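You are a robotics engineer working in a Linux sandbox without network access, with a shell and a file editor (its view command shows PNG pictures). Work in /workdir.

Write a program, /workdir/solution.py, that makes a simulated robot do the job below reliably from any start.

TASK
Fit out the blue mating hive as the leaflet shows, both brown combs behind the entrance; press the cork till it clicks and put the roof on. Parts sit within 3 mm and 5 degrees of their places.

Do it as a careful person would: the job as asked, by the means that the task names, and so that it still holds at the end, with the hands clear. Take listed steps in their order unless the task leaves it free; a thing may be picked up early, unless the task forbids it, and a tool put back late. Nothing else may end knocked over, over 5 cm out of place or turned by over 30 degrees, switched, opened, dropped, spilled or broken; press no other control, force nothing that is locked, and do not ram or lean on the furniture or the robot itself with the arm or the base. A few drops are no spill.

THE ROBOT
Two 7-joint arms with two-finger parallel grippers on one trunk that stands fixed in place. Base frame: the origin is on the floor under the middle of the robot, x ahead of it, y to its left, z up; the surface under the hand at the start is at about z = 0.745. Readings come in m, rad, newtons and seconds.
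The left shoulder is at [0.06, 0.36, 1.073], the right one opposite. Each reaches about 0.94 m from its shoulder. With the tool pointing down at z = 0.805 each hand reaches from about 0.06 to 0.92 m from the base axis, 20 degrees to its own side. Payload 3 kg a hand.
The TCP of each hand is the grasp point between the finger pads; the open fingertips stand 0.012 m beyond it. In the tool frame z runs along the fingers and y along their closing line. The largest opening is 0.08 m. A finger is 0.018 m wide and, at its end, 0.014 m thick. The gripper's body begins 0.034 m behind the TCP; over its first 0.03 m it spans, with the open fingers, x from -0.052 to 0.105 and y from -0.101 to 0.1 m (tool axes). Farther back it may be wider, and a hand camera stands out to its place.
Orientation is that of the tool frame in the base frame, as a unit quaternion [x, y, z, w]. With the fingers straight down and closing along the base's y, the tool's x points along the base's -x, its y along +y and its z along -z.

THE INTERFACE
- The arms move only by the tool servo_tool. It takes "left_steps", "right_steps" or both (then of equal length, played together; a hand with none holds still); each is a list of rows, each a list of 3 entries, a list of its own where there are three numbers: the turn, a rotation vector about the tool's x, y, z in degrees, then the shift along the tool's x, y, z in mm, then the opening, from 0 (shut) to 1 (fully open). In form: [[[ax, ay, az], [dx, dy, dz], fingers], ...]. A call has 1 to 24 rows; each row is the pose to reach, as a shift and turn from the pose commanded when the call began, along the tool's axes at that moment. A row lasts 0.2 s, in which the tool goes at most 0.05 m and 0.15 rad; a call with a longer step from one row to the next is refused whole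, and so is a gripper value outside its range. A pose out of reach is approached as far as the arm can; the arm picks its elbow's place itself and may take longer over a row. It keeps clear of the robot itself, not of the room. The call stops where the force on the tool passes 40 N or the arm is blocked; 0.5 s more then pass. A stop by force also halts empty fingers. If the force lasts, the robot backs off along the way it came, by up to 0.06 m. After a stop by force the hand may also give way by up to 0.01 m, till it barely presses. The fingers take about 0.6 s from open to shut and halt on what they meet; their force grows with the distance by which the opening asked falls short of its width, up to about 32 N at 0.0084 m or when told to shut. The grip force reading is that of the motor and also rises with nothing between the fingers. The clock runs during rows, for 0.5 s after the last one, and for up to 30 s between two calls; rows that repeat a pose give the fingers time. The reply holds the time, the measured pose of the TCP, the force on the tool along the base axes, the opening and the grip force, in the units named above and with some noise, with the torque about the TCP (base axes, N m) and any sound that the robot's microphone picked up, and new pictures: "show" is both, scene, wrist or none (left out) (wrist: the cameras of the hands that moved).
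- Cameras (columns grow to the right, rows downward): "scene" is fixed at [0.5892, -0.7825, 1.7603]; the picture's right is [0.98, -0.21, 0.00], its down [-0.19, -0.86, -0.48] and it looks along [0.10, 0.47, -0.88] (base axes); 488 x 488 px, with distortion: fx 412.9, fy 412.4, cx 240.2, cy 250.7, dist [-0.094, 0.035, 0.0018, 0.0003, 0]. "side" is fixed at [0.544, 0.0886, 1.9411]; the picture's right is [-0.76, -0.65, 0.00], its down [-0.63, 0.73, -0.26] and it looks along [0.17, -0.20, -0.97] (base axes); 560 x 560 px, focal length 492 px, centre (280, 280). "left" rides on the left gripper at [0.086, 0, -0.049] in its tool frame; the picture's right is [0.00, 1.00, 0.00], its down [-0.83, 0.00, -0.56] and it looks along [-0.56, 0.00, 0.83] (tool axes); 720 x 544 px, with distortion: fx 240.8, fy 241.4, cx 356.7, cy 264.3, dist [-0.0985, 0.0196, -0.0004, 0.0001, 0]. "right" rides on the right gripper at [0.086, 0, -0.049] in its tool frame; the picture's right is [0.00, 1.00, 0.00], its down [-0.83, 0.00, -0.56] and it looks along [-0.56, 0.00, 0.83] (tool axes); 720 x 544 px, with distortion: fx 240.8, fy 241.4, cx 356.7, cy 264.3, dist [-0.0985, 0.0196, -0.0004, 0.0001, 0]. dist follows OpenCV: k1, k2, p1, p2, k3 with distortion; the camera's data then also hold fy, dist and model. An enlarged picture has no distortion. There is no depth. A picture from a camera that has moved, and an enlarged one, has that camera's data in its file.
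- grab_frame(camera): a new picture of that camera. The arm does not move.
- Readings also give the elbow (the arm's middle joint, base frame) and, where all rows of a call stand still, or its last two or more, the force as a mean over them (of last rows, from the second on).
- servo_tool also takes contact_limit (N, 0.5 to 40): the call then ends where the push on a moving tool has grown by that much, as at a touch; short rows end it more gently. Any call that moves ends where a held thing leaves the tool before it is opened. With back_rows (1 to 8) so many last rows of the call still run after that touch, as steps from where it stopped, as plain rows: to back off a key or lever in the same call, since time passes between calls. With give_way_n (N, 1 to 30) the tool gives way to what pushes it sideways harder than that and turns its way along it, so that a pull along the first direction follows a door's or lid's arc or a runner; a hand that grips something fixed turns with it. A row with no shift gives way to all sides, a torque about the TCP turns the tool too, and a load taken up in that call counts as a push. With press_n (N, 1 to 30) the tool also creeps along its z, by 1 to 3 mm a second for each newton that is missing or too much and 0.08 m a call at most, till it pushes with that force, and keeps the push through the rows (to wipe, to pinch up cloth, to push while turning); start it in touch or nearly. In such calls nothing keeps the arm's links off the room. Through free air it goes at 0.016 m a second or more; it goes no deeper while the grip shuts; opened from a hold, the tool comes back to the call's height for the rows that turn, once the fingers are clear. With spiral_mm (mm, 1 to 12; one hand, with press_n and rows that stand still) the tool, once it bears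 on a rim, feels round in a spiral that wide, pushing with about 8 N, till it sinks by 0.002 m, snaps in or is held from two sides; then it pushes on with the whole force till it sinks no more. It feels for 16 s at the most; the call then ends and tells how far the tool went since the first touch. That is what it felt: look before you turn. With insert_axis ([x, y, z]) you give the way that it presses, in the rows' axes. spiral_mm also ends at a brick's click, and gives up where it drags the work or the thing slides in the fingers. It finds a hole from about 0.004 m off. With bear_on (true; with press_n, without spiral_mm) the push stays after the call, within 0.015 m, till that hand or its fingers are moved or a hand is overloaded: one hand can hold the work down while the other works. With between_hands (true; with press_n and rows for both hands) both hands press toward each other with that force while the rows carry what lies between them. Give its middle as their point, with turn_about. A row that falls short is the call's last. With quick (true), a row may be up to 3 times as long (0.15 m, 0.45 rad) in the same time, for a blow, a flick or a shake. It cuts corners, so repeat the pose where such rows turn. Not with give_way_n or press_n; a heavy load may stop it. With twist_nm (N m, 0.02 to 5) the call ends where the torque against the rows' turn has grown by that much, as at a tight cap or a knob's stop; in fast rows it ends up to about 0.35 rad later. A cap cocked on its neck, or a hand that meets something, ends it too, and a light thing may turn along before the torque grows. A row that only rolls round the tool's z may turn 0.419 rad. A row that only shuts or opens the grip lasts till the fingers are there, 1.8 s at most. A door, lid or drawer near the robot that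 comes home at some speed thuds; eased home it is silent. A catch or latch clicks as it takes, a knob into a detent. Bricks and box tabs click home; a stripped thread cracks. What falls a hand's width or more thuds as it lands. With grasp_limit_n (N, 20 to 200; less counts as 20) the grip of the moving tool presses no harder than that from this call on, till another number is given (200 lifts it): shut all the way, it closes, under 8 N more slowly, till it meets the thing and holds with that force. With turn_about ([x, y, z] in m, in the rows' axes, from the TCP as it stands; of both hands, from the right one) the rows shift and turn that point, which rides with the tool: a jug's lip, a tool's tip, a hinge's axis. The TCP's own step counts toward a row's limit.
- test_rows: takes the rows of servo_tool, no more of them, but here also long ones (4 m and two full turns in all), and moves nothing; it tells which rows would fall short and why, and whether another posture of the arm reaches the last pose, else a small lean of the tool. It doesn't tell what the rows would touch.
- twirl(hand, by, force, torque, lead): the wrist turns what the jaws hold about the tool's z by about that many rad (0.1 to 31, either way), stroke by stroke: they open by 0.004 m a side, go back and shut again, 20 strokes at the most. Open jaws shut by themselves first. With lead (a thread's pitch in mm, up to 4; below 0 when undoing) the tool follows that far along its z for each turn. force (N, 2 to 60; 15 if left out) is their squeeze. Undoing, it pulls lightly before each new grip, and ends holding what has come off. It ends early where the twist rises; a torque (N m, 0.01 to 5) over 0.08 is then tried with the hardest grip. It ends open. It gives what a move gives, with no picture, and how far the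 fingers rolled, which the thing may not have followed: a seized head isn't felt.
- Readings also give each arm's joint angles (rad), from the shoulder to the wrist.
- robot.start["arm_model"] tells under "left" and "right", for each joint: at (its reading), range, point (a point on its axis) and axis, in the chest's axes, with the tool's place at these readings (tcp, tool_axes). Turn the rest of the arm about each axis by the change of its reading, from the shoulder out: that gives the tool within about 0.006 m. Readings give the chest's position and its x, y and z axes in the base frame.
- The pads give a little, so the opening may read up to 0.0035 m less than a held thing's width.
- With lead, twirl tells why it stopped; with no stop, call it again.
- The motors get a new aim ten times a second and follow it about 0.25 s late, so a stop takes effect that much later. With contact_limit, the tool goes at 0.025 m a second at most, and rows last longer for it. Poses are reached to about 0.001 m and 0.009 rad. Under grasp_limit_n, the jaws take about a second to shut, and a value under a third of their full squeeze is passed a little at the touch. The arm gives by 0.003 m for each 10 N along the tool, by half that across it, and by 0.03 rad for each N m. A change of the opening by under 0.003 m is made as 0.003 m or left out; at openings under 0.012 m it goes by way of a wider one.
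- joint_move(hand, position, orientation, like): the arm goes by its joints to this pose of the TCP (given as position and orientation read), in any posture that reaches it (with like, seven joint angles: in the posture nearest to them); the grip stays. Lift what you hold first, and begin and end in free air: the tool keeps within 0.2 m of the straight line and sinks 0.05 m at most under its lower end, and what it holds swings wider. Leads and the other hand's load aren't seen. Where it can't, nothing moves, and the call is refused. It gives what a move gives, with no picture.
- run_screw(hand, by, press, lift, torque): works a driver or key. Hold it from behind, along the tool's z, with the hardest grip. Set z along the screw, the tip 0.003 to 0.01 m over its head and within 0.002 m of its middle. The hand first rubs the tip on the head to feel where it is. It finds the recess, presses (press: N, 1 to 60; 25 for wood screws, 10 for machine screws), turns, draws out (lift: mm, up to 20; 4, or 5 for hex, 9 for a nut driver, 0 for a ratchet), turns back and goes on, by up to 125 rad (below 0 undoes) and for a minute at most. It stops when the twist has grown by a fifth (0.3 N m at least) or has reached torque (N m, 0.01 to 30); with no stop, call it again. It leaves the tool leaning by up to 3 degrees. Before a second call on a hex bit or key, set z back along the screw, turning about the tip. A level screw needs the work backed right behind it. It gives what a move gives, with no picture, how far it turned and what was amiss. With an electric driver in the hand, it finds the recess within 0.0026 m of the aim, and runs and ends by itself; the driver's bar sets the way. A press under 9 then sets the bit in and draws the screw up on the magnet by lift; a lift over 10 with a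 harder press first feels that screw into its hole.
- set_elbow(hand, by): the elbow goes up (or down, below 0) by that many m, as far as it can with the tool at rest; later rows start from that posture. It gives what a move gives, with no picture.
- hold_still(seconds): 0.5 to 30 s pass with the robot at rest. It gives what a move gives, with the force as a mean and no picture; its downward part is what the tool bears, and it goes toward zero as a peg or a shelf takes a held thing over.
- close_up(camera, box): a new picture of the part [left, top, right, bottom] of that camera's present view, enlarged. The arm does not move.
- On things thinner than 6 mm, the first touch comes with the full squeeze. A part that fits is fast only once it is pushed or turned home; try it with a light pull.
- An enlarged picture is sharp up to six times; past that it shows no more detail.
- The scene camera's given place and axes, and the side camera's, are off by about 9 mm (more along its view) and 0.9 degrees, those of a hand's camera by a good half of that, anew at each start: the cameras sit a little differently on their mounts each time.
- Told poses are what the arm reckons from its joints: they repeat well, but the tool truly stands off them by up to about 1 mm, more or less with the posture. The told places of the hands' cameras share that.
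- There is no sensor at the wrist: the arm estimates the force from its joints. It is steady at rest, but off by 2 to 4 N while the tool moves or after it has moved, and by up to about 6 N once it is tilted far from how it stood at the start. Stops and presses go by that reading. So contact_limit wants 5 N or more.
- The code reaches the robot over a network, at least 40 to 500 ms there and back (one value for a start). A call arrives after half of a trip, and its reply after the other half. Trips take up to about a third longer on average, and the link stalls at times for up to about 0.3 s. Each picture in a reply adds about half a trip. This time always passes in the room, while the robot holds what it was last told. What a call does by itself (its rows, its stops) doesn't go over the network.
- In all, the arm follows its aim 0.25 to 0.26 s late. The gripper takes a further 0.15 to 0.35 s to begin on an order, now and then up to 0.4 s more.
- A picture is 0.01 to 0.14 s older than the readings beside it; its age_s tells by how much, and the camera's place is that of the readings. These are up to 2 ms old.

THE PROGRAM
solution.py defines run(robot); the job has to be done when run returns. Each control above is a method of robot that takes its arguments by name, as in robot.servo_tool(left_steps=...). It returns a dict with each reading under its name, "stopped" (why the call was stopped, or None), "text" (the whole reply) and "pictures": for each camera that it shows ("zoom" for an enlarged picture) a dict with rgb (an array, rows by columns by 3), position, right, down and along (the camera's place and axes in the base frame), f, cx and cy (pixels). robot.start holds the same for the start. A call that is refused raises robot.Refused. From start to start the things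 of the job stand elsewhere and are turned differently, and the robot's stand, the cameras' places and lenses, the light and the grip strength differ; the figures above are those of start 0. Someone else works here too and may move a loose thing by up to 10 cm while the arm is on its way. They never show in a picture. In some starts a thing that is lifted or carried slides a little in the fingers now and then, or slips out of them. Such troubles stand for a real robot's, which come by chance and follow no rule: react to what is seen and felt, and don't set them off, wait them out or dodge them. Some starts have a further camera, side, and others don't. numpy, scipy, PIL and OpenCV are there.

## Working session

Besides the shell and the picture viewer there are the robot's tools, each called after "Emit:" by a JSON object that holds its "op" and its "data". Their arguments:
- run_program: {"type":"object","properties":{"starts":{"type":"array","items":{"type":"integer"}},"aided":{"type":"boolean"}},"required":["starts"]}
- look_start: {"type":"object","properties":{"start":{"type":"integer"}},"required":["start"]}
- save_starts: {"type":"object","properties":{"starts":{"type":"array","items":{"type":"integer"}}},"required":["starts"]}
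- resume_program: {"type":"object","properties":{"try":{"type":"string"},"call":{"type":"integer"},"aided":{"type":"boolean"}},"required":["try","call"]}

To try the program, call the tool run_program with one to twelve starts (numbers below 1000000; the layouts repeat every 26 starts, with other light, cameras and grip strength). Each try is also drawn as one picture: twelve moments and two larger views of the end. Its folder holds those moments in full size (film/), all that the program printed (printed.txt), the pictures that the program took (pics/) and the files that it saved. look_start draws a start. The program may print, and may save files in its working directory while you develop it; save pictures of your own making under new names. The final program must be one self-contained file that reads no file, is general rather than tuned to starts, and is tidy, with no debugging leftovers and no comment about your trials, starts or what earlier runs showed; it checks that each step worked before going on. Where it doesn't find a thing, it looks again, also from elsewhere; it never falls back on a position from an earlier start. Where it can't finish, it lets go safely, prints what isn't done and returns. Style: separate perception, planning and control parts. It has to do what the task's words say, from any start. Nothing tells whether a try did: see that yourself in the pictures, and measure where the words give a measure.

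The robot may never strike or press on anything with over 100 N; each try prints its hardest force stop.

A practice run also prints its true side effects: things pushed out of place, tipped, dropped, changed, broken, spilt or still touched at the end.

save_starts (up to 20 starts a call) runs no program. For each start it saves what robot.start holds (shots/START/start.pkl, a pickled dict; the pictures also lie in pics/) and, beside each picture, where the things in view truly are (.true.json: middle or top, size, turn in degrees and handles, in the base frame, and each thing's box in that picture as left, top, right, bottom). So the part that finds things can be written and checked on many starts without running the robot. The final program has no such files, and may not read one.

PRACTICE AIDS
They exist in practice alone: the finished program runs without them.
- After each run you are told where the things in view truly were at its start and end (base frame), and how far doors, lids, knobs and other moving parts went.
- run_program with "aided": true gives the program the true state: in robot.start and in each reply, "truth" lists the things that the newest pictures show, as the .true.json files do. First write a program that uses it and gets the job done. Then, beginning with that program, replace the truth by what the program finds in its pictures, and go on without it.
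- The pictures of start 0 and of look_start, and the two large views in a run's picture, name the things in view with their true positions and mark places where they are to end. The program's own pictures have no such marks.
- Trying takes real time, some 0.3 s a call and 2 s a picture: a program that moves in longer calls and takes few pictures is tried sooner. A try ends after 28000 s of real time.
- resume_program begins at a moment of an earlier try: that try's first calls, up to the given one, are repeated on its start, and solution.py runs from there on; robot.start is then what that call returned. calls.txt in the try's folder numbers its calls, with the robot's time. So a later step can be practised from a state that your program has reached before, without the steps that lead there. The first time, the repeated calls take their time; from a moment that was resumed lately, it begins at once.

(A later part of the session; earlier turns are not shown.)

```bash
cd /workdir && cat src/c_fitting.py src/d_finding.py
```

```text
# ======================================================================================
# Perception, part 1: colours, camera views and fitting solids to the edges in pictures
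# ======================================================================================


def ramp(value, start, end):
    return np.clip((value - start) / (end - start), 0, 1)


def likeness(material, rgb):
    """How much (0 to 1) each pixel looks like the material."""
    colour = COLOURS[material]
    hsv = cv2.cvtColor(np.asarray(rgb, np.float32).reshape(-1, 1, 3), cv2.COLOR_RGB2HSV).reshape(rgb.shape)
    off = np.abs((hsv[..., 0] - colour.hue + 180) % 360 - 180)
    return (ramp(off, colour.spread * 1.3, colour.spread * 0.8) * ramp(hsv[..., 1], *colour.saturation)
            * ramp(hsv[..., 2], *colour.brightness))


class Mount:
    """How a camera truly sits, against its told place: a shift and a turn in its own axes."""

    def __init__(self, shift_doubt, turn_doubt):
        self.error = np.zeros(6)
        self.doubt = np.r_[shift_doubt, [turn_doubt] * 3]

    @property
    def correction(self):
        return pose(rot(self.error[3:]), self.error[:3])


class View:
    """A picture with its camera, and the robot's own parts that may stand in it."""

    def __init__(self, picture, mount):
        self.rgb = np.asarray(picture["rgb"])[..., :3]
        left, _, right = np.linalg.svd(np.column_stack([picture[axis] for axis in ("right", "down", "along")]))
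        self.told = pose(left @ right, picture["position"])
        self.focal = float(picture["f"])
        self.centre = np.array([picture["cx"], picture["cy"]], float)
        self.size = np.array(self.rgb.shape[1::-1])
        if picture.get("dist") is not None:
            lens = np.array([[self.focal, 0, self.centre[0] - 0.5],
                             [0, picture.get("fy", self.focal), self.centre[1] - 0.5], [0, 0, 1]])
            plain = lens.copy()
            plain[1, 1] = self.focal
            self.rgb = cv2.undistort(self.rgb, lens, np.asarray(picture["dist"], float), None, plain)
        self.smooth = cv2.GaussianBlur(self.rgb.astype(np.float32), (0, 0), 0.8)
        self.mount, self.robot_parts = mount, []

    def slopes(self):
        """The brightness slopes (to the right, downward) in each pixel's most telling colour, evened for noise."""
        root = np.sqrt(self.smooth + 20)
        both = np.stack([cv2.Sobel(root, cv2.CV_32F, *order) * 3 for order in ((1, 0), (0, 1))], axis=-1)
        return np.take_along_axis(both, (both ** 2).sum(3).argmax(2)[..., None, None], 2)[:, :, 0]

    def grain(self):
        """The slope that noise and wood grain alone make in this picture."""
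        return float(np.percentile(np.linalg.norm(self.slopes[::3, ::3], axis=2), 35))

    def edges(self):
        """The pixels that lie on edges, a step along the edge from each, and how plain they are."""
        whole = (self.slopes * 10).astype(np.int16)
        least = 15 + 15 * self.grain
        rows, columns = np.nonzero(cv2.Canny(whole[..., 0].copy(), whole[..., 1].copy(), least, least, L2gradient=True))
        slopes = self.slopes[rows, columns]
        plainness = ramp(np.linalg.norm(slopes, axis=1), 1.5 + 1.5 * self.grain, 10 + 3 * self.grain)
        return np.column_stack([columns, rows]) + 0.5, unit(slopes[:, ::-1] * (-1, 1)), plainness

    @property
    def camera(self):
        return self.told @ self.mount.correction

    def project(self, points):
        local = apply(inverse(self.camera), points)
        return self.focal * local[..., :2] / np.maximum(local[..., 2:], 1e-3) + self.centre

    def rays(self, pixels):
        flat = (np.asarray(pixels, float) - self.centre) / self.focal
        return unit(np.concatenate([flat, np.ones(flat.shape[:-1] + (1,))], axis=-1)) @ self.camera[:3, :3].T

    def on_level(self, pixels, height):
        rays, origin = self.rays(pixels), self.camera[:3, 3]
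        return origin + rays * (height - origin[2]) / np.minimum(rays[..., 2:], -1e-3)

    def inside(self, pixels, margin=0):
        return np.all((pixels > margin) & (pixels < self.size - margin), axis=-1)

    def sample(self, image, pixels):
        grid = (pixels.reshape(-1, 1, 2) - 0.5).astype(np.float32)
        values = [cv2.remap(image, part, None, cv2.INTER_LINEAR, borderMode=cv2.BORDER_REPLICATE)
                  for part in np.array_split(grid, len(grid) // 30000 + 1)]
        return np.concatenate(values).reshape(pixels.shape[:-1] + image.shape[2:])

    def covered(self, bodies, counts):
        """The pixels on and just around those pieces of the bodies that count."""
        mask = np.zeros(self.size[::-1], np.uint8)
        for body in bodies:
            for piece in body.solid.pieces:
                points = apply(body.pose, piece.points)
                if counts(piece, points):
                    pixels = np.clip(self.project(points), -3000, 3000).astype(np.int32)
                    cv2.fillConvexPoly(mask, cv2.convexHull(pixels), 1)
        return cv2.dilate(mask, np.ones((7, 7))) > 0

    def pixel_size(self, point):
        return max(apply(inverse(self.camera), point)[2], 0.02) / self.focal


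@dataclass
class Outline:
    """Points on those edges of a body that a view should show."""
    local: np.ndarray        # in the body's frame
    normal: np.ndarray       # across the edge, in the picture
    materials: np.ndarray    # on the edge's two sides
    length: np.ndarray       # of edge that each point stands for, in pixels

    def select(self, chosen):
        return Outline(*(values[chosen] for values in vars(self).values()))


def outline(body, view, others, count=350):
    solid, eye = body.solid, view.camera[:3, 3]
    ends = solid.points[solid.edge_ends]
    facing = np.einsum("esk,ek->es", solid.edge_normals, apply(inverse(body.pose), eye) - ends.mean(1)) > 0
    gentle = (solid.edge_normals[:, 0] * solid.edge_normals[:, 1]).sum(1) > 0.9
    ahead = (apply(inverse(view.camera) @ body.pose, ends)[..., 2] > 0.01).all(1)
    edges = np.flatnonzero(np.where(gentle, facing[:, 0] != facing[:, 1], facing.any(1)) & ahead)
    tips = view.project(apply(body.pose, ends[edges]))
    lengths = np.minimum(np.linalg.norm(tips[:, 1] - tips[:, 0], axis=1), 3000)
    counts = np.where(lengths < 3, 0, np.ceil(lengths / max(4.0, lengths.sum() / (3 * count)))).astype(int)
    which = np.repeat(np.arange(len(edges)), counts)
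    share = (np.arange(len(which)) - np.repeat(np.cumsum(counts) - counts, counts) + 0.5) / counts[which]
    edge = edges[which]
    local = ends[edge, 0] + share[:, None] * (ends[edge, 1] - ends[edge, 0])
    normal = unit(tips[which, 1] - tips[which, 0]) @ np.array([[0.0, 1], [-1, 0]])
    points = apply(body.pose, local)
    pixels = view.project(points)
    seen = view.inside(pixels, 4)
    local, normal, which, points, pixels = (x[seen] for x in (local, normal, which, points, pixels))

    sides = np.concatenate([pixels - 0.3 * normal, pixels + 0.3 * normal])
    hits = cast(eye, view.rays(sides), [body, *others, *view.robot_parts])
    length, face, material, owner = (x.reshape(2, len(pixels), *x.shape[1:]).swapaxes(0, 1) for x in hits)
    behind = np.minimum(length, 9.0) - np.linalg.norm(points - eye, axis=1)[:, None]
    slack = 0.6 * MM + 2 * view.pixel_size(body.middle)
    visible = ((owner == 0) & (np.abs(behind) < slack)).any(1) & (behind > -slack).all(1)
    real = ((material[:, 0] != material[:, 1]) | ((face[:, 0] * face[:, 1]).sum(1) < 0.9)
            | (behind.max(1) > 2 * slack))
    clear = (material != "robot").all(1)
    return Outline(local, normal, material, lengths[which] / counts[which]).select(visible & real & clear)


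def find_edges(view, pixels, shape, reach):
    """Search across each expected edge; gives how far off (px) the likeliest edge lies, and how plain it is."""
    steps = np.arange(-int(reach) - 4, int(reach) + 5)
    along = shape.normal @ np.array([[0.0, 1], [-1, 0]])
    grid = pixels[:, None] + steps[:, None] * shape.normal[:, None]
    profile = sum(view.sample(view.smooth, grid + side * along[:, None]) for side in (-1.5, 0, 1.5)) / 3
    slope = np.linalg.norm(profile[:, 2:] - profile[:, :-2], axis=2) / 2
    contrast = slope / np.sqrt(profile[:, 1:-1].max(2) + 20) * 12
    peak = (slope[:, 2:-2] >= slope[:, 1:-3]) & (slope[:, 2:-2] > slope[:, 3:-1])
    strength = np.where(peak & view.inside(grid[:, 3:-3], 2), contrast[:, 2:-2], 0)
    plainness = ramp(strength, 0.5 + 1.2 * view.grain, 3 + 2.5 * view.grain)
    for material in COLOURS.keys() & set(shape.materials.ravel()):
        rows = np.flatnonzero((shape.materials == material).any(1))
        like, expected = likeness(material, profile[rows]), shape.materials[rows] == material
        before, after = np.maximum(like[:, :-6], like[:, 1:-5]), np.maximum(like[:, 5:-1], like[:, 6:])
        for side, seen in enumerate((before, after)):
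            plainness[rows] *= np.where(expected[:, side, None], 0.1 + 0.9 * ramp(seen, 0, 0.5),
                                        1 - 0.7 * ramp(seen, 0.5, 1) * COLOURS[material].stands_out)
    score = plainness * np.minimum(strength, 25) ** 0.4 * np.exp(-0.5 * (steps[3:-3] / (0.7 * reach)) ** 2)
    rows, best = np.arange(len(pixels)), score.argmax(1)
    left, middle, right = (slope[rows, best + k] for k in (1, 2, 3))
    fraction = np.clip(0.5 * (left - right) / np.minimum(left - 2 * middle + right, -1e-6), -0.5, 0.5)
    return steps[best + 3] + fraction, plainness[rows, best]


@dataclass
class Estimate:
    """A body being fitted: the pose expected of it and how far it may stand off that (shift, turn)."""
    body: Body
    doubt: np.ndarray
    axes: np.ndarray = field(default_factory=lambda: np.eye(3))
    expected_length: float = 0.0    # of its edges in the views, in pixels
    found_length: float = 0.0
    spread: np.ndarray = None

    def __post_init__(self):
        self.expected = self.body.pose.copy()
        self.body = self.body.at(self.body.pose.copy())

    @property
    def support(self):
        """How well the views bear it out, from 0 to 1."""
        return self.found_length / (self.expected_length + 20)


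def doubt(xy_mm, z_mm, tilt_deg, yaw_deg):
    return np.array([xy_mm * MM, xy_mm * MM, z_mm * MM, tilt_deg * DEG, tilt_deg * DEG, yaw_deg * DEG])


def edge_equations(view, body, shape, targets):
    """Residuals (px) of outline points against found edges, with derivatives by body pose and camera mount."""
    camera, points = view.camera, apply(body.pose, shape.local)
    local = apply(inverse(camera), points)
    residual = ((view.project(points) - targets) * shape.normal).sum(1)
    flat = local[:, :2] / local[:, 2:]
    by_local = np.column_stack([shape.normal, -(shape.normal * flat).sum(1)]) * view.focal / local[:, 2:]
    by_point = by_local @ camera[:3, :3].T
    by_body = np.hstack([by_point, np.cross(points - body.middle, by_point)])
    return residual, by_body, -np.hstack([by_local, np.cross(local, by_local)])


def fit(estimates, views, others=(), reaches_mm=(4, 2, 1, 0.6), mounts=(), count=350):
    """Move the bodies (and the given camera mounts) till their edges lie on those in the views."""
    size = 6 * (len(estimates) + len(mounts))
    for reach_mm in reaches_mm:
        matches = []
        for index, estimate in enumerate(estimates):
            body = estimate.body
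            around = [e.body for e in estimates if e is not estimate] + [o for o in others if o.name != body.name]
            for view in views:
                shape = outline(body, view, around, count)
                if len(shape.local):
                    reach = float(np.clip(reach_mm * MM / view.pixel_size(body.middle), 2.5, 60))
                    pixels = view.project(apply(body.pose, shape.local))
                    offset, weight = find_edges(view, pixels, shape, reach)
                    matches.append((index, view, shape, pixels + offset[:, None] * shape.normal, weight, reach))
        for tolerance in (0.6, 0.4, 0.3, 0.25):
            normal, gradient = np.zeros((size, size)), np.zeros(size)
            for index, view, shape, targets, weight, reach in matches:
                residual, by_body, by_mount = edge_equations(view, estimates[index].body, shape, targets)
                jacobian = np.zeros((len(residual), size))
                jacobian[:, 6 * index:6 * index + 6] = by_body
                if view.mount in mounts:
                    at = 6 * (len(estimates) + list(mounts).index(view.mount))
                    jacobian[:, at:at + 6] = by_mount
                scale = max(tolerance * reach, 0.8)
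                weights = weight / (1 + (residual / scale) ** 2) ** 2 / (2 * scale) ** 2
                normal += jacobian.T @ (jacobian * weights[:, None])
                gradient += jacobian.T @ (residual * weights)
            for index, estimate in enumerate(estimates):
                block, axes = slice(6 * index, 6 * index + 6), np.kron(np.eye(2), estimate.axes)
                stiffness = axes @ np.diag(estimate.doubt ** -2.0) @ axes.T
                body = estimate.body
                off = np.r_[body.middle - apply(estimate.expected, body.solid.centre),
                            rotvec(body.pose[:3, :3] @ estimate.expected[:3, :3].T)]
                normal[block, block] += stiffness
                gradient[block] += stiffness @ off
            for index, mount in enumerate(mounts, len(estimates)):
                block = slice(6 * index, 6 * index + 6)
                normal[block, block] += np.diag(mount.doubt ** -2.0)
                gradient[block] += mount.error / mount.doubt ** 2
            step = -np.linalg.solve(normal, gradient).reshape(-1, 6)
            for estimate, change in zip(estimates, step):
                middle = estimate.body.middle
                estimate.body.pose = pose(rot(change[3:]), middle + change[:3]) @ shift(*-middle) @ estimate.body.pose
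            for mount, change in zip(mounts, step[len(estimates):]):
                mount.error = mount.error + change
    for estimate, spread in zip(estimates, np.sqrt(np.diag(np.linalg.inv(normal))).reshape(-1, 6)):
        estimate.expected_length, estimate.found_length, estimate.spread = 0.0, 0.0, spread
    for index, view, shape, targets, weight, _ in matches:
        estimate = estimates[index]
        residual = edge_equations(view, estimate.body, shape, targets)[0]
        close = np.abs(residual) < max(1.3, 0.45 * MM / view.pixel_size(estimate.body.middle))
        estimate.expected_length += shape.length.sum()
        estimate.found_length += (shape.length * weight)[close].sum()
# ======================================================================================
# Perception, part 2: guessing where a thing is, and picking the guess that fits
# ======================================================================================

WORK_AREA = np.array([[0.42, -0.9], [1.1, 0.55]])
DIRECTIONS = 12


def set_down(solid, at, level):
    return moved(at, EZ * (level - apply(at, solid.points)[:, 2].min()))


@functools.lru_cache(maxsize=None)
def level_edges(solid, up):
    """For a solid lying with this direction up: its pose, points on the rims of its top faces, their directions."""
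    lying = set_down(solid, pose(align(up, EZ)), 0)
    normals = solid.edge_normals @ lying[:3, :3].T
    rims = (normals[..., 2].max(1) > 0.99) & (normals[..., 2].min(1) < 0.9)
    ends, outward = apply(lying, solid.points[solid.edge_ends[rims]]), unit(normals[rims].sum(1) * (1, 1, 0))
    lengths = np.linalg.norm(ends[:, 1] - ends[:, 0], axis=1)
    along = (np.arange(140) + 0.5) / 140 * lengths.sum()
    edge = np.searchsorted(np.cumsum(lengths), along)
    share = (np.cumsum(lengths)[edge] - along) / lengths[edge]
    points, outward = ends[edge, 0] + share[:, None] * (ends[edge, 1] - ends[edge, 0]), outward[edge]
    beside = points + 0.3 * MM * np.array([EZ - outward, outward + 0.03 * EZ])
    bare = (solid.gaps(apply(inverse(lying), beside), MM) > 0).all(0)
    return lying, points[bare], np.arctan2(outward[bare, 0], -outward[bare, 1])


def edge_evidence(view, hidden, level, corner, shape, step):
    """A plan of the edges in a view, one layer for each direction, as if they all lay at this level."""
    pixels, tangents, plainness = view.edges
    points = view.on_level(pixels, level)
    way = view.on_level(pixels + tangents, level) - points
    layers = np.arctan2(way[:, 1], way[:, 0]) / np.pi * DIRECTIONS
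    cells = np.rint((points[:, :2] - corner) / step).astype(int)
    inside = np.all((cells >= 0) & (cells < shape), axis=1) & ~hidden[tuple(pixels.astype(int).T[::-1])]
    evidence = np.zeros((DIRECTIONS, *shape), np.float32)
    for rounded in (np.floor, np.ceil):
        index = (rounded(layers[inside]).astype(int) % DIRECTIONS, *cells[inside].T)
        np.maximum.at(evidence, index, plainness[inside])
    wide = np.array([cv2.blur(cv2.dilate(layer, np.ones((3, 3))), (3, 3)) for layer in evidence])
    return wide - 0.8 * np.array([cv2.blur(layer, (11, 11)) for layer in wide])


def scan(kind, up, view, others, base, count):
    """Poses on a level base at which the rims of the thing's top faces lie on edges of the picture."""
    lying, points, angles = level_edges(kind.solid, tuple(up))
    radius = np.linalg.norm(points[:, :2], axis=1).max()
    step = float(np.clip(radius / 22, 1.5 * MM, 4 * MM))
    seen = view.on_level(np.array(list(itertools.product(*zip((0, 0), view.size)))), base)[:, :2]
    low, high = np.clip(seen.min(0), *WORK_AREA), np.clip(seen.max(0), *WORK_AREA)
    rim, shape = int(radius / step) + 2, ((high - low) / step).astype(int) + 1
    levels = np.round(points[:, 2] / step) * step
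    hidden = view.covered(others, lambda _, corners: corners[:, 2].max() > base + levels.max())
    evidence = {level: edge_evidence(view, hidden, base + level, low - rim * step, shape + 2 * rim, step)
                for level in set(levels)}
    spins = kind.spins if abs(up[2]) > 0.9 else 1
    yaws = np.arange(0, 2 * np.pi / spins, 1.5 * step / radius) if spins < ROUND else [0.0]
    scores = np.zeros((len(yaws), *shape), np.float32)
    for score, yaw in zip(scores, yaws):
        cells = np.rint(points @ rot(EZ, yaw).T / step).astype(int) + rim
        layers = np.rint((angles + yaw) / np.pi * DIRECTIONS).astype(int) % DIRECTIONS
        for (x, y, _), layer, level in zip(cells, layers, levels):
            score += evidence[level][layer, x:x + shape[0], y:y + shape[1]]
    peaks = np.argwhere(scores == ndimage.maximum_filter(scores, 7, mode=("wrap", "nearest", "nearest")))
    peaks = peaks[np.argsort(-scores[tuple(peaks.T)])[:count]]
    return [upright(*(low + step * np.array([x, y])), base, yaws[k]) @ lying for k, x, y in peaks]


@dataclass
class Blob:
    """A patch of a thing's colour in a view."""
    view: View
    rim: np.ndarray

    def spot(self, height=TABLE + 30 * MM):
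        return self.view.on_level((self.rim.min(0) + self.rim.max(0)) / 2, height)

    def tangent_planes(self):
        """Planes through the camera that touch the patch all round: outward normals and offsets."""
        angles = np.arange(16) * np.pi / 8
        ways = np.column_stack([np.cos(angles), np.sin(angles)])
        extents = ((self.rim - self.view.centre) @ ways.T).max(0) + 0.5
        normals = unit(np.column_stack([ways, -extents / self.view.focal])) @ self.view.camera[:3, :3].T
        return normals, normals @ self.view.camera[:3, 3]


@functools.lru_cache(maxsize=None)
def coloured_points(kind):
    return np.vstack([piece.points for piece in kind.solid.pieces if piece.material == kind.colour])


def blobs(kind, view, others, strictness):
    """The patches of the thing's colour that are about its size and aren't known things."""
    explained = view.covered(others, lambda piece, _: piece.material == kind.colour)
    mask = ((likeness(kind.colour, view.smooth) > strictness) & ~explained).astype(np.uint8)
    for operation, size in ((cv2.MORPH_CLOSE, 3), (cv2.MORPH_OPEN, 5)):
        mask = cv2.morphologyEx(mask, operation, np.ones((size, size)))
    across = 2 * np.linalg.norm(coloured_points(kind) - coloured_points(kind).mean(0), axis=1).max()
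    found = []
    for contour in cv2.findContours(mask, cv2.RETR_EXTERNAL, cv2.CHAIN_APPROX_SIMPLE)[0]:
        blob = Blob(view, contour[:, 0] + 0.5)
        spot = blob.spot()
        size = np.sqrt(cv2.contourArea(contour)) * view.pixel_size(spot) / across
        if 0.2 < size < 1.4 and np.all((spot[:2] > WORK_AREA[0]) & (spot[:2] < WORK_AREA[1])):
            found.append((abs(np.log(size / 0.6)), blob))
    return [blob for _, blob in sorted(found, key=lambda pair: pair[0])]


@functools.lru_cache(maxsize=None)
def orientations(spins):
    """Rotations about 20 degrees apart that cover all the ways in which a thing can lie."""
    ups = [rot(EZ, azimuth) @ rot(EY, polar) @ EZ for polar in np.arange(9) * np.pi / 8
           for azimuth in np.arange(0, 2 * np.pi / spins - 1e-6, np.pi / 2 / max(round(4 * np.sin(polar)), 1e-6))]
    return np.array([rot(EZ, yaw) @ align(up, EZ) for up in ups for yaw in np.arange(18) * np.pi / 9])


def poses_from_blobs(kind, patches, count):
    """Poses at which the thing's coloured part fills the same patch in all these views."""
    normals, offsets = (np.concatenate(part) for part in zip(*(patch.tangent_planes() for patch in patches)))
    turns = orientations(kind.spins)
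    room = offsets - (coloured_points(kind) @ turns.transpose(0, 2, 1) @ normals.T).max(1)
    lowest = (turns[:, 2] @ kind.solid.points.T).min(1)
    normals, room = np.vstack([normals, EZ]), np.column_stack([room, TABLE + BOARD / 2 - lowest])
    weights, scale = np.ones_like(room), 0.04 * kind.solid.radius + 0.5 * MM
    for _ in range(4):
        weights[:, -1] = 0.1
        weighted = normals.T * weights[:, None]
        places = np.linalg.solve(weighted @ normals, weighted @ room[..., None])[..., 0]
        beyond = (places @ normals.T - room) / scale
        weights = 1 / (1 + np.where(beyond > 0, beyond, beyond / 2) ** 2)
    costs = np.log1p(beyond ** 2).sum(1) + np.maximum(TABLE - places[:, 2] - lowest, 0) / (2 * MM)
    return [pose(turns[k], places[k]) for k in np.argsort(costs)[:count]]


def colour_guesses(kind, views, others):
    """A list of guesses for each patch of the thing's colour."""
    for strictness in (0.85, 0.5) if kind.colour else ():
        found = [blobs(kind, view, others, strictness) for view in views]
        for blob in interleaved(found)[:3]:
            def gap(other):
                return min(norm(blob.spot(z) - other.spot(z)) for z in TABLE + np.arange(0, 0.13, 0.01))
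            nearest = [min(in_view, key=gap) for in_view in found if in_view]
            yield poses_from_blobs(kind, [other for other in nearest if gap(other) < kind.solid.radius], 10)


def edge_guesses(kind, views, others):
    """A list of guesses for each view and each way in which the thing may lie flat."""
    base, count = (TABLE, 10) if kind.on_table else (TABLE + BOARD, 3)
    for view, up in itertools.product(views, kind.flats):
        turns = (0, np.pi) if kind.spins == 1 else (0,)
        yield [found @ pose(rot(up, turn)) for found in scan(kind, up, view, others, base, count) for turn in turns]


def interleaved(lists):
    return [item for rank in itertools.zip_longest(*lists) for item in rank if item is not None]


def offset_of(name, at, goal):
    """How far a thing stands off a pose: the way of its middle, and the angle."""
    kind = KINDS[name]
    way = norm(apply(at, kind.solid.centre) - apply(goal, kind.solid.centre))
    if kind.spins == ROUND:
        return way, tilt_of(inverse(at) @ goal)
    return way, min(angle_between(at, twin) for twin in twins_of(name, goal))


def alike(name, first, second, way=5 * MM, angle=12 * DEG):
    return all(np.less(offset_of(name, first, second), (way, angle)))


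def clearance(body, others):
    """The least gap between a body and the table or these others; below zero where it sinks into them."""
    points = apply(body.pose, body.solid.skin(body.solid.radius / 8))
    gaps = [other.solid.gaps(apply(inverse(other.pose), points), 30 * MM).min() for other in others
            if other.name != body.name]
    return min([points[:, 2].min() - TABLE, *gaps])


def best_fit(name, guesses, views, others, leeway, resting=False):
    """Of these guesses, the one that fits the views best (and, if so asked, rests on something), or None."""
    def merit(estimate):
        unrest = max(abs(clearance(estimate.body, others)) - 2.5 * MM, 0) if resting else 0
        return estimate.found_length * estimate.support ** 3 * np.exp(-unrest / (4 * MM))

    taken = [other.pose for other in others if other.solid is KINDS[name].solid and other.name != name]
    estimates = [Estimate(body_of(name, guess), leeway) for guess in guesses]
    widest = float(np.clip(KINDS[name].solid.radius / MM / 8, 4, 12))
    for most, reaches, count in ((30, (widest, 0.6 * widest, 2), 80), (6, (0.6 * widest, 3, 1.5, 0.8), 150),
                                 (2, (3, 1.5, 0.8, 0.6), 300)):
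        chosen = []
        for estimate in estimates:
            if len(chosen) < most and not any(alike(name, estimate.body.pose, e.body.pose) for e in chosen):
                chosen.append(estimate)
        for estimate in chosen:
            fit([estimate], views, others, reaches, count=count)
        free = [e for e in chosen if not any(alike(name, e.body.pose, other, 12 * MM, 0.5) for other in taken)]
        estimates = sorted(free, key=merit, reverse=True)
    return estimates[0] if estimates else None


def tumbled(name, at):
    """The poses that a boxy thing could be mistaken for: quarter turns about its middle."""
    solid = KINDS[name].solid
    size = solid.high - solid.low
    return [at @ pose(turn, solid.centre) @ shift(*-solid.centre) for turn in Rotation.create_group("O").as_matrix()
            if np.abs(np.abs(turn) @ size - size).max() < 13 * MM]


def recognise(name, views, others, hints=()):
    """The best fit of a thing anywhere in these views, or None."""
    kind = KINDS[name]
    leeway = doubt(20, 0.2, 0.1, 10) if kind.on_table else doubt(20, 10, 15, 15)
    guesses = interleaved([hints, *edge_guesses(kind, views, others), *colour_guesses(kind, views, others)])
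    best = best_fit(name, guesses, views, others, leeway, resting=not kind.on_table)
    if best and kind.colour:
        best = best_fit(name, [best.body.pose, *tumbled(name, best.body.pose)], views, others, leeway, resting=True)
    return best
```

```bash
cd /workdir && cat src/e_world.py src/f_kinematics.py src/g1_room.py src/h_arm.py
```

```text
class World:
    """What is known to stand on the table."""

    def __init__(self):
        self.bodies = {}
        self.bases = {}         # for each part that sits in another: that one
        self.unsure = set()     # things that may no longer be where they were seen

    def __getitem__(self, name):
        return self.bodies[name]

    def riders(self, name):
        return [part for rider, base in self.bases.items() if base == name for part in (rider, *self.riders(rider))]

    def root(self, name):
        return self.root(self.bases[name]) if name in self.bases else name

    def without(self, *names):
        return [body for name, body in self.bodies.items() if name not in names]

    def put(self, name, at):
        """Note a thing's pose; what sits in it goes along."""
        if name in self.bodies:
            change = at @ inverse(self[name].pose)
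            for rider in self.riders(name):
                self.bodies[rider] = body_of(rider, change @ self[rider].pose)
        self.bodies[name] = body_of(name, at)

    def take(self, name):
        self.bases.pop(name, None)
        return self.bodies.pop(name)

    def goal(self, where):
        return self[where.base].pose @ where.seat if where.base else where.seat

    @property
    def ceiling(self):
        """The height above which the way is free."""
        return max([CLEAR_LEVEL, *(body.corners[:, 2].max() + 15 * MM for body in self.bodies.values())])
# ======================================================================================
# Planning, part 1: what the arms can reach, and paths for the tool
# ======================================================================================

DOWN = np.diag([-1.0, 1, -1])
MOST_TWIST = 150 * DEG


def wrap(angle):
    return (angle + np.pi) % (2 * np.pi) - np.pi


def tool_pose(position, heading, direction=-EZ):
    """The tool pointing in a direction; at heading 0 and straight down, its camera looks ahead."""
    return pose(align(-EZ, direction) @ rot(EZ, heading) @ DOWN, position)


def heading_of(tools):
    return np.arctan2(-tools[..., 1, 0] - tools[..., 0, 1], tools[..., 1, 1] - tools[..., 0, 0])


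def lean_of(tools):
    return np.arccos(np.clip(-tools[..., 2, 2], -1, 1))


def capped(vectors, longest):
    return vectors * np.minimum(1, longest / np.maximum(np.linalg.norm(vectors, axis=-1, keepdims=True), 1e-9))


class Chain:
    """The joints of one arm."""

    def __init__(self, start, side):
        model, chest = start["arm_model"][side], pose(np.array(start["chest axes"]).T, start["chest position"])
        self.points, self.axes = apply(chest, model["point"]), unit(np.array(model["axis"]) @ chest[:3, :3].T)
        self.tool = chest @ pose(Rotation.from_matrix(np.array(model["tool_axes"]).T).as_matrix(), model["tcp"])
        self.at, limits = np.array(model["at"]), np.array(model["range"])
        self.low, self.high = limits[:, 0] + 0.1, limits[:, 1] - 0.1
        self.shoulder = self.points[0]
        self.middle_twist = (heading_of(self.tool) - self.bearing(self.tool[:3, 3])
                             + np.sign(self.axes[6, 2]) * (limits[6].mean() - self.at[6]))

    def bearing(self, points):
        return np.arctan2(points[..., 1] - self.shoulder[1], points[..., 0] - self.shoulder[0])

    def span(self, points):
        return np.linalg.norm((points - self.shoulder)[..., :2], axis=-1)

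    def twist(self, tools):
        """How far the wrist's last joint stands off the middle of its range."""
        return wrap(heading_of(tools) - self.bearing(tools[..., :3, 3]) - self.middle_twist)

    def forward(self, joints):
        """The tool's axes and place, and each joint's axis and point, for many postures."""
        turn, offset, axes, points = np.tile(np.eye(3), (len(joints), 1, 1)), np.zeros((len(joints), 3)), [], []
        for axis, point, change in zip(self.axes, self.points, (joints - self.at).T):
            axes.append(turn @ axis)
            points.append(turn @ point + offset)
            turn = turn @ Rotation.from_rotvec(change[:, None] * axis).as_matrix()
            offset = points[-1] - turn @ point
        return turn @ self.tool[:3, :3], turn @ self.tool[:3, 3] + offset, np.stack(axes, 1), np.stack(points, 1)

    def solve(self, tools, spare=6 * MM):
        """Which of these tool poses the arm can take with some reach to spare, and its joints' points there."""
        goals = tools[:, :3, 3] + spare * unit(tools[:, :3, 3] - 0.2 * tools[:, :3, 2] - self.shoulder)
        joints = np.tile(self.at, (len(tools), 1))
        joints[:, 0] += np.sign(self.axes[0, 2]) * (self.bearing(goals) - self.bearing(self.tool[:3, 3]))
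        joints[:, 6] += np.sign(self.axes[6, 2]) * (self.twist(tools) - self.twist(self.tool))
        willing = np.array([1, 1, 0.4, 1, 1, 1, 1])
        for _ in range(30):
            turn, place, axes, points = self.forward(np.clip(joints, self.low, self.high, out=joints))
            miss = goals - place
            slant = Rotation.from_matrix(tools[:, :3, :3] @ turn.transpose(0, 2, 1)).as_rotvec()
            jacobian = np.concatenate([np.cross(axes, place[:, None] - points), 0.3 * axes], axis=2) * willing[:, None]
            error = np.hstack([capped(miss, 0.06), 0.3 * capped(slant, 0.2)])
            pull = np.linalg.solve(jacobian.transpose(0, 2, 1) @ jacobian + 3e-4 * np.eye(6), error[..., None])
            joints += capped((jacobian @ pull)[..., 0] * willing, 0.5)
        close = (np.linalg.norm(miss, axis=1) < 1 * MM) & (np.linalg.norm(slant, axis=1) < 0.4 * DEG)
        return close & (np.abs(self.twist(tools)) < MOST_TWIST), points

    def sweep(self, start, end, pivot=np.zeros(3)):
        """A way between two tool poses that turns within the wrist's range, the pivot going straight."""
        ends = np.array([start, end])
        first, last = self.twist(ends) + self.bearing(ends[:, :3, 3]) + self.middle_twist

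        def at(share):
            direction = (1 - share) * start[:3, 2] + share * end[:3, 2]
            result = tool_pose((1 - share) * apply(start, pivot) + share * apply(end, pivot),
                               first + share * (last - first), direction)
            return result @ shift(*-pivot)
        return at


def eased(way, stride=40 * MM):
    """Rows along a way (a function from 0..1 to poses) that start and end gently."""
    samples = [way(share) for share in np.linspace(0, 1, 13)]
    longest = max(max(distance(a, b) / stride, angle_between(a, b) / 0.125) for a, b in zip(samples, samples[1:]))
    count = int(np.ceil(1.5 * 12 * longest)) + 1
    return [way(share * share * (3 - 2 * share)) for share in np.arange(1, count + 1) / count]


def line(start, end, stride=30 * MM):
    return eased(functools.partial(between, start, end), stride)


def creep(start, end, stride):
    """Rows at an even pace."""
    count = int(np.ceil(max(distance(start, end) / stride, angle_between(start, end) / (1.5 * DEG), 1)))
    return [between(start, end, k / count) for k in range(1, count + 1)]
# ======================================================================================
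# Planning, part 2: room to move and places to look from
# ======================================================================================

CLEAR_LEVEL = TABLE + 0.135     # nothing loose on the table comes near this height


class Relief:
    """The height of what stands on the table, on a millimetre grid."""
    CORNER, SIZE = np.array([0.3, -1.0]), np.array([900, 1800])

    def __init__(self, bodies):
        self.maps = {0: np.full(self.SIZE, TABLE, np.float32)}
        for body in bodies:
            for piece in body.solid.pieces:
                self.add(piece, body.pose)

    def cells(self, points):
        return np.clip(np.rint((points[..., :2] - self.CORNER) / MM).astype(int), 0, self.SIZE - 1)

    def add(self, piece, at):
        cells = self.cells(apply(at, piece.points))
        window = tuple(slice(low, high + 1) for low, high in zip(cells.min(0), cells.max(0)))
        grid = np.stack(np.mgrid[window], axis=-1) * MM + self.CORNER
        normals = piece.normals @ at[:3, :3].T
        under = normals[:, 2] < -1e-6
        levels = ((piece.offsets + normals @ at[:3, 3] - grid @ normals[:, :2].T)
                  / np.where(under, normals[:, 2], np.maximum(normals[:, 2], 1e-6)))
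        top, bottom = levels[..., ~under].min(2), levels[..., under].max(2)
        self.maps[0][window] = np.maximum(self.maps[0][window], np.where(top >= bottom, top, 0))

    def under(self, points, margin_mm=0):
        """The greatest height within a margin of each point."""
        if margin_mm not in self.maps:
            shape = cv2.MORPH_ELLIPSE if margin_mm < 10 else cv2.MORPH_RECT
            self.maps[margin_mm] = cv2.dilate(self.maps[0], cv2.getStructuringElement(shape, (2 * margin_mm + 1,) * 2))
        cells = self.cells(points)
        return self.maps[margin_mm][cells[..., 0], cells[..., 1]]

    def rise(self, frames, points, margin_mm):
        """How far each frame has to go up for its points to be clear."""
        placed = apply_all(frames, points)
        return (self.under(placed, margin_mm) - placed[..., 2]).max(1)

    def gripper_rise(self, tools, opening, margin_mm):
        fingers = finger_solid(round(opening / MM)).skin(3 * MM)
        return np.maximum(self.rise(tools, fingers, margin_mm), self.rise(tools, PALM.skin(12 * MM), 8) + 3 * MM)

    def hides(self, eyes, target):
        """From which of these points the target can't be seen."""
        sight = target + np.linspace(0.06, 1, 40)[:, None, None] * (eyes - target)
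        return (self.under(sight) > sight[..., 2]).any(0)

    def free_spots(self, bodies, radius):
        """Level, empty places between these bodies (so surely on the table), the roomiest first."""
        heights = self.maps[0]
        inside = np.zeros(heights.shape, np.uint8)
        corners = self.cells(np.vstack([body.corners for body in bodies]))[:, ::-1]
        cv2.fillConvexPoly(inside, cv2.convexHull(corners.astype(np.int32)), 1)
        level = (heights < TABLE + BOARD + 2 * MM) & (cv2.morphologyEx(heights, cv2.MORPH_GRADIENT, np.ones((3, 3))) < MM)
        room = cv2.distanceTransform(inside * level, cv2.DIST_L2, 5)
        while room.max() * MM > radius:
            cell = np.unravel_index(room.argmax(), room.shape)
            yield np.r_[self.CORNER + np.array(cell) * MM, heights[cell]]
            cv2.circle(room, (int(cell[1]), int(cell[0])), 90, 0, -1)


def safe_level(arm, way, ceiling):
    """The height that the TCP has to keep on this way for the gripper and its load to pass over everything."""
    points = [PALM.points, finger_solid(round(max(arm.width, arm.opening) / MM)).points]
    if arm.held:
        points.append(arm.held.corners)
    tools = np.array([way(share) for share in np.linspace(0, 1, 9)])
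    return ceiling + float((tools[:, 2, 3] - apply_all(tools, np.vstack(points))[..., 2].min(1)).max())


def at_least(tool, level):
    return moved(tool, EZ * max(level - tool[2, 3], 0))


def viewpoint(arm, target, heading, height, ceiling):
    """A tool pose in reach from which the camera sees the target, as nearly as may be from that side and height."""
    tools, costs = [], []
    for turn, ahead, aside, scale in itertools.product(np.arange(-180, 180, 20) * DEG, (0.4, 0.15, 0.7),
                                                       (0, -0.45, 0.45), (1, 1.4, 1.9)):
        eye = target + rot(EZ, heading + turn) @ np.array([-ahead, aside, 1]) * height * scale
        tool = tool_pose(eye, heading + turn) @ shift(*-CAMERA_ON_TOOL[:3, 3])
        tools.append(at_least(tool, ceiling + 15 * MM))
        costs.append(abs(turn) * 1.5 + abs(ahead - 0.4) * 2 + abs(aside) * 1.5 + (scale - 1) * 2)
    tools = np.array(tools)
    costs = np.where(arm.chain.solve(tools)[0] & (tools[:, 0, 3] > 0.4), costs, np.inf)
    return tools[costs.argmin()] if np.isfinite(costs.min()) else None


def parking_pose(arm):
    return tool_pose(arm.chain.shoulder + (0.33, np.copysign(0.2, arm.chain.shoulder[1]), 0), 0)
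# ======================================================================================
# Control, part 1: one arm with its gripper and camera
# ======================================================================================

WIDEST = 80 * MM
MOST_ROWS = 24
CAMERA_ON_TOOL = pose(np.array([[0, 1, 0], [-0.8275, 0, -0.5614], [-0.5614, 0, 0.8275]]).T, (0.08635, 0, -0.0484))


class Setback(Exception):
    """A step went wrong in a way that another try may mend."""


class Arm:
    def __init__(self, robot, side):
        self.robot, self.side = robot, side
        self.chain = Chain(robot.start, side)
        self.lens = robot.start["pictures"][side]
        self.mount = Mount((4 * MM, 4 * MM, 8 * MM), 0.6 * DEG)
        self.read(robot.start)
        self.aim, self.opening = self.tool, WIDEST
        self.held = None        # a Body in the tool's frame
        self.grasp = None

    def read(self, reply):
        turn = Rotation.from_quat(reply[self.side + "_orientation"]).as_matrix()
        self.tool = pose(turn, reply[self.side + "_position"])
        self.width = reply[self.side + "_width"]
        self.force = np.array(reply[self.side + "_ft_force"])
        self.reply = reply

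    @property
    def gripper(self):
        return Body("gripper", gripper_solid(self.width), self.tool)

    @property
    def load(self):
        return self.held.at(self.tool @ self.held.pose) if self.held else None

    @property
    def holding(self):
        """Whether the jaws stand as far apart as the thing between them is wide."""
        return self.held is not None and abs(self.width - self.grasp.width) < min(4 * MM, 0.75 * self.grasp.width)

    def play(self, poses, **options):
        """Lead the tool through these poses; tells whether it was stopped on the way."""
        for first in range(0, len(poses), MOST_ROWS):
            part, back = poses[first:first + MOST_ROWS], inverse(self.aim)
            rows = [[(rotvec(back @ step) / DEG).tolist(), ((back @ step)[:3, 3] / MM).tolist(),
                     float(self.opening / WIDEST)] for step in part]
            try:
                self.read(self.robot.servo_tool(**{self.side + "_steps": rows}, **options))
            except self.robot.Refused as refusal:
                raise Setback(f"the {self.side} arm refused a move: {refusal}") from refusal
            short = distance(self.tool, part[-1]) > 8 * MM or angle_between(self.tool, part[-1]) > 4 * DEG
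            if self.reply["stopped"] or short:
                self.aim = self.tool
                return True
            self.aim = part[-1]
        return False

    def move(self, poses):
        """A move through free air."""
        if self.play(poses):
            raise Setback(f"the {self.side} arm did not get there: {self.reply['stopped'] or 'out of reach'}")

    def feel(self, poses, limit=8):
        """A slow move that ends at a touch; tells whether there was one."""
        return self.play(poses, contact_limit=limit)

    def set_fingers(self, opening):
        self.opening = float(np.clip(opening, 0, WIDEST))
        self.play([self.aim])

    def look(self, points=None, margin=12 * MM):
        """An enlarged picture around these points, or of all that lies above the fingers."""
        size = np.array(self.lens["rgb"].shape[1::-1])
        low, high = size * (0.16, 0), size * (0.84, 0.68)
        if points is not None:
            local = apply(inverse(self.tool @ CAMERA_ON_TOOL @ self.mount.correction), points)
            flat = capped(local[:, :2] / np.maximum(local[:, 2:], 0.01), 1.6)
            radius = (flat ** 2).sum(1, keepdims=True)
            bend = self.lens.get("dist", (0, 0))
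            pixels = self.lens["f"] * flat * (1 + bend[0] * radius + bend[1] * radius ** 2)
            pixels += (self.lens["cx"], self.lens["cy"])
            rim = self.lens["f"] * margin / max(np.median(local[:, 2]), 0.05)
            low, high = np.clip(pixels.min(0) - rim, 0, size), np.clip(pixels.max(0) + rim, 0, size)
        half = np.maximum((high - low) / 2, size / 12)
        middle = np.clip((low + high) / 2, half, size - half)
        corners = [int(value) for value in (*(middle - half), *(middle + half))]
        view = View(self.robot.close_up(camera=self.side, box=corners)["pictures"]["zoom"], self.mount)
        self.tool = view.told @ inverse(CAMERA_ON_TOOL)
        view.robot_parts = [self.gripper]
        return view
```

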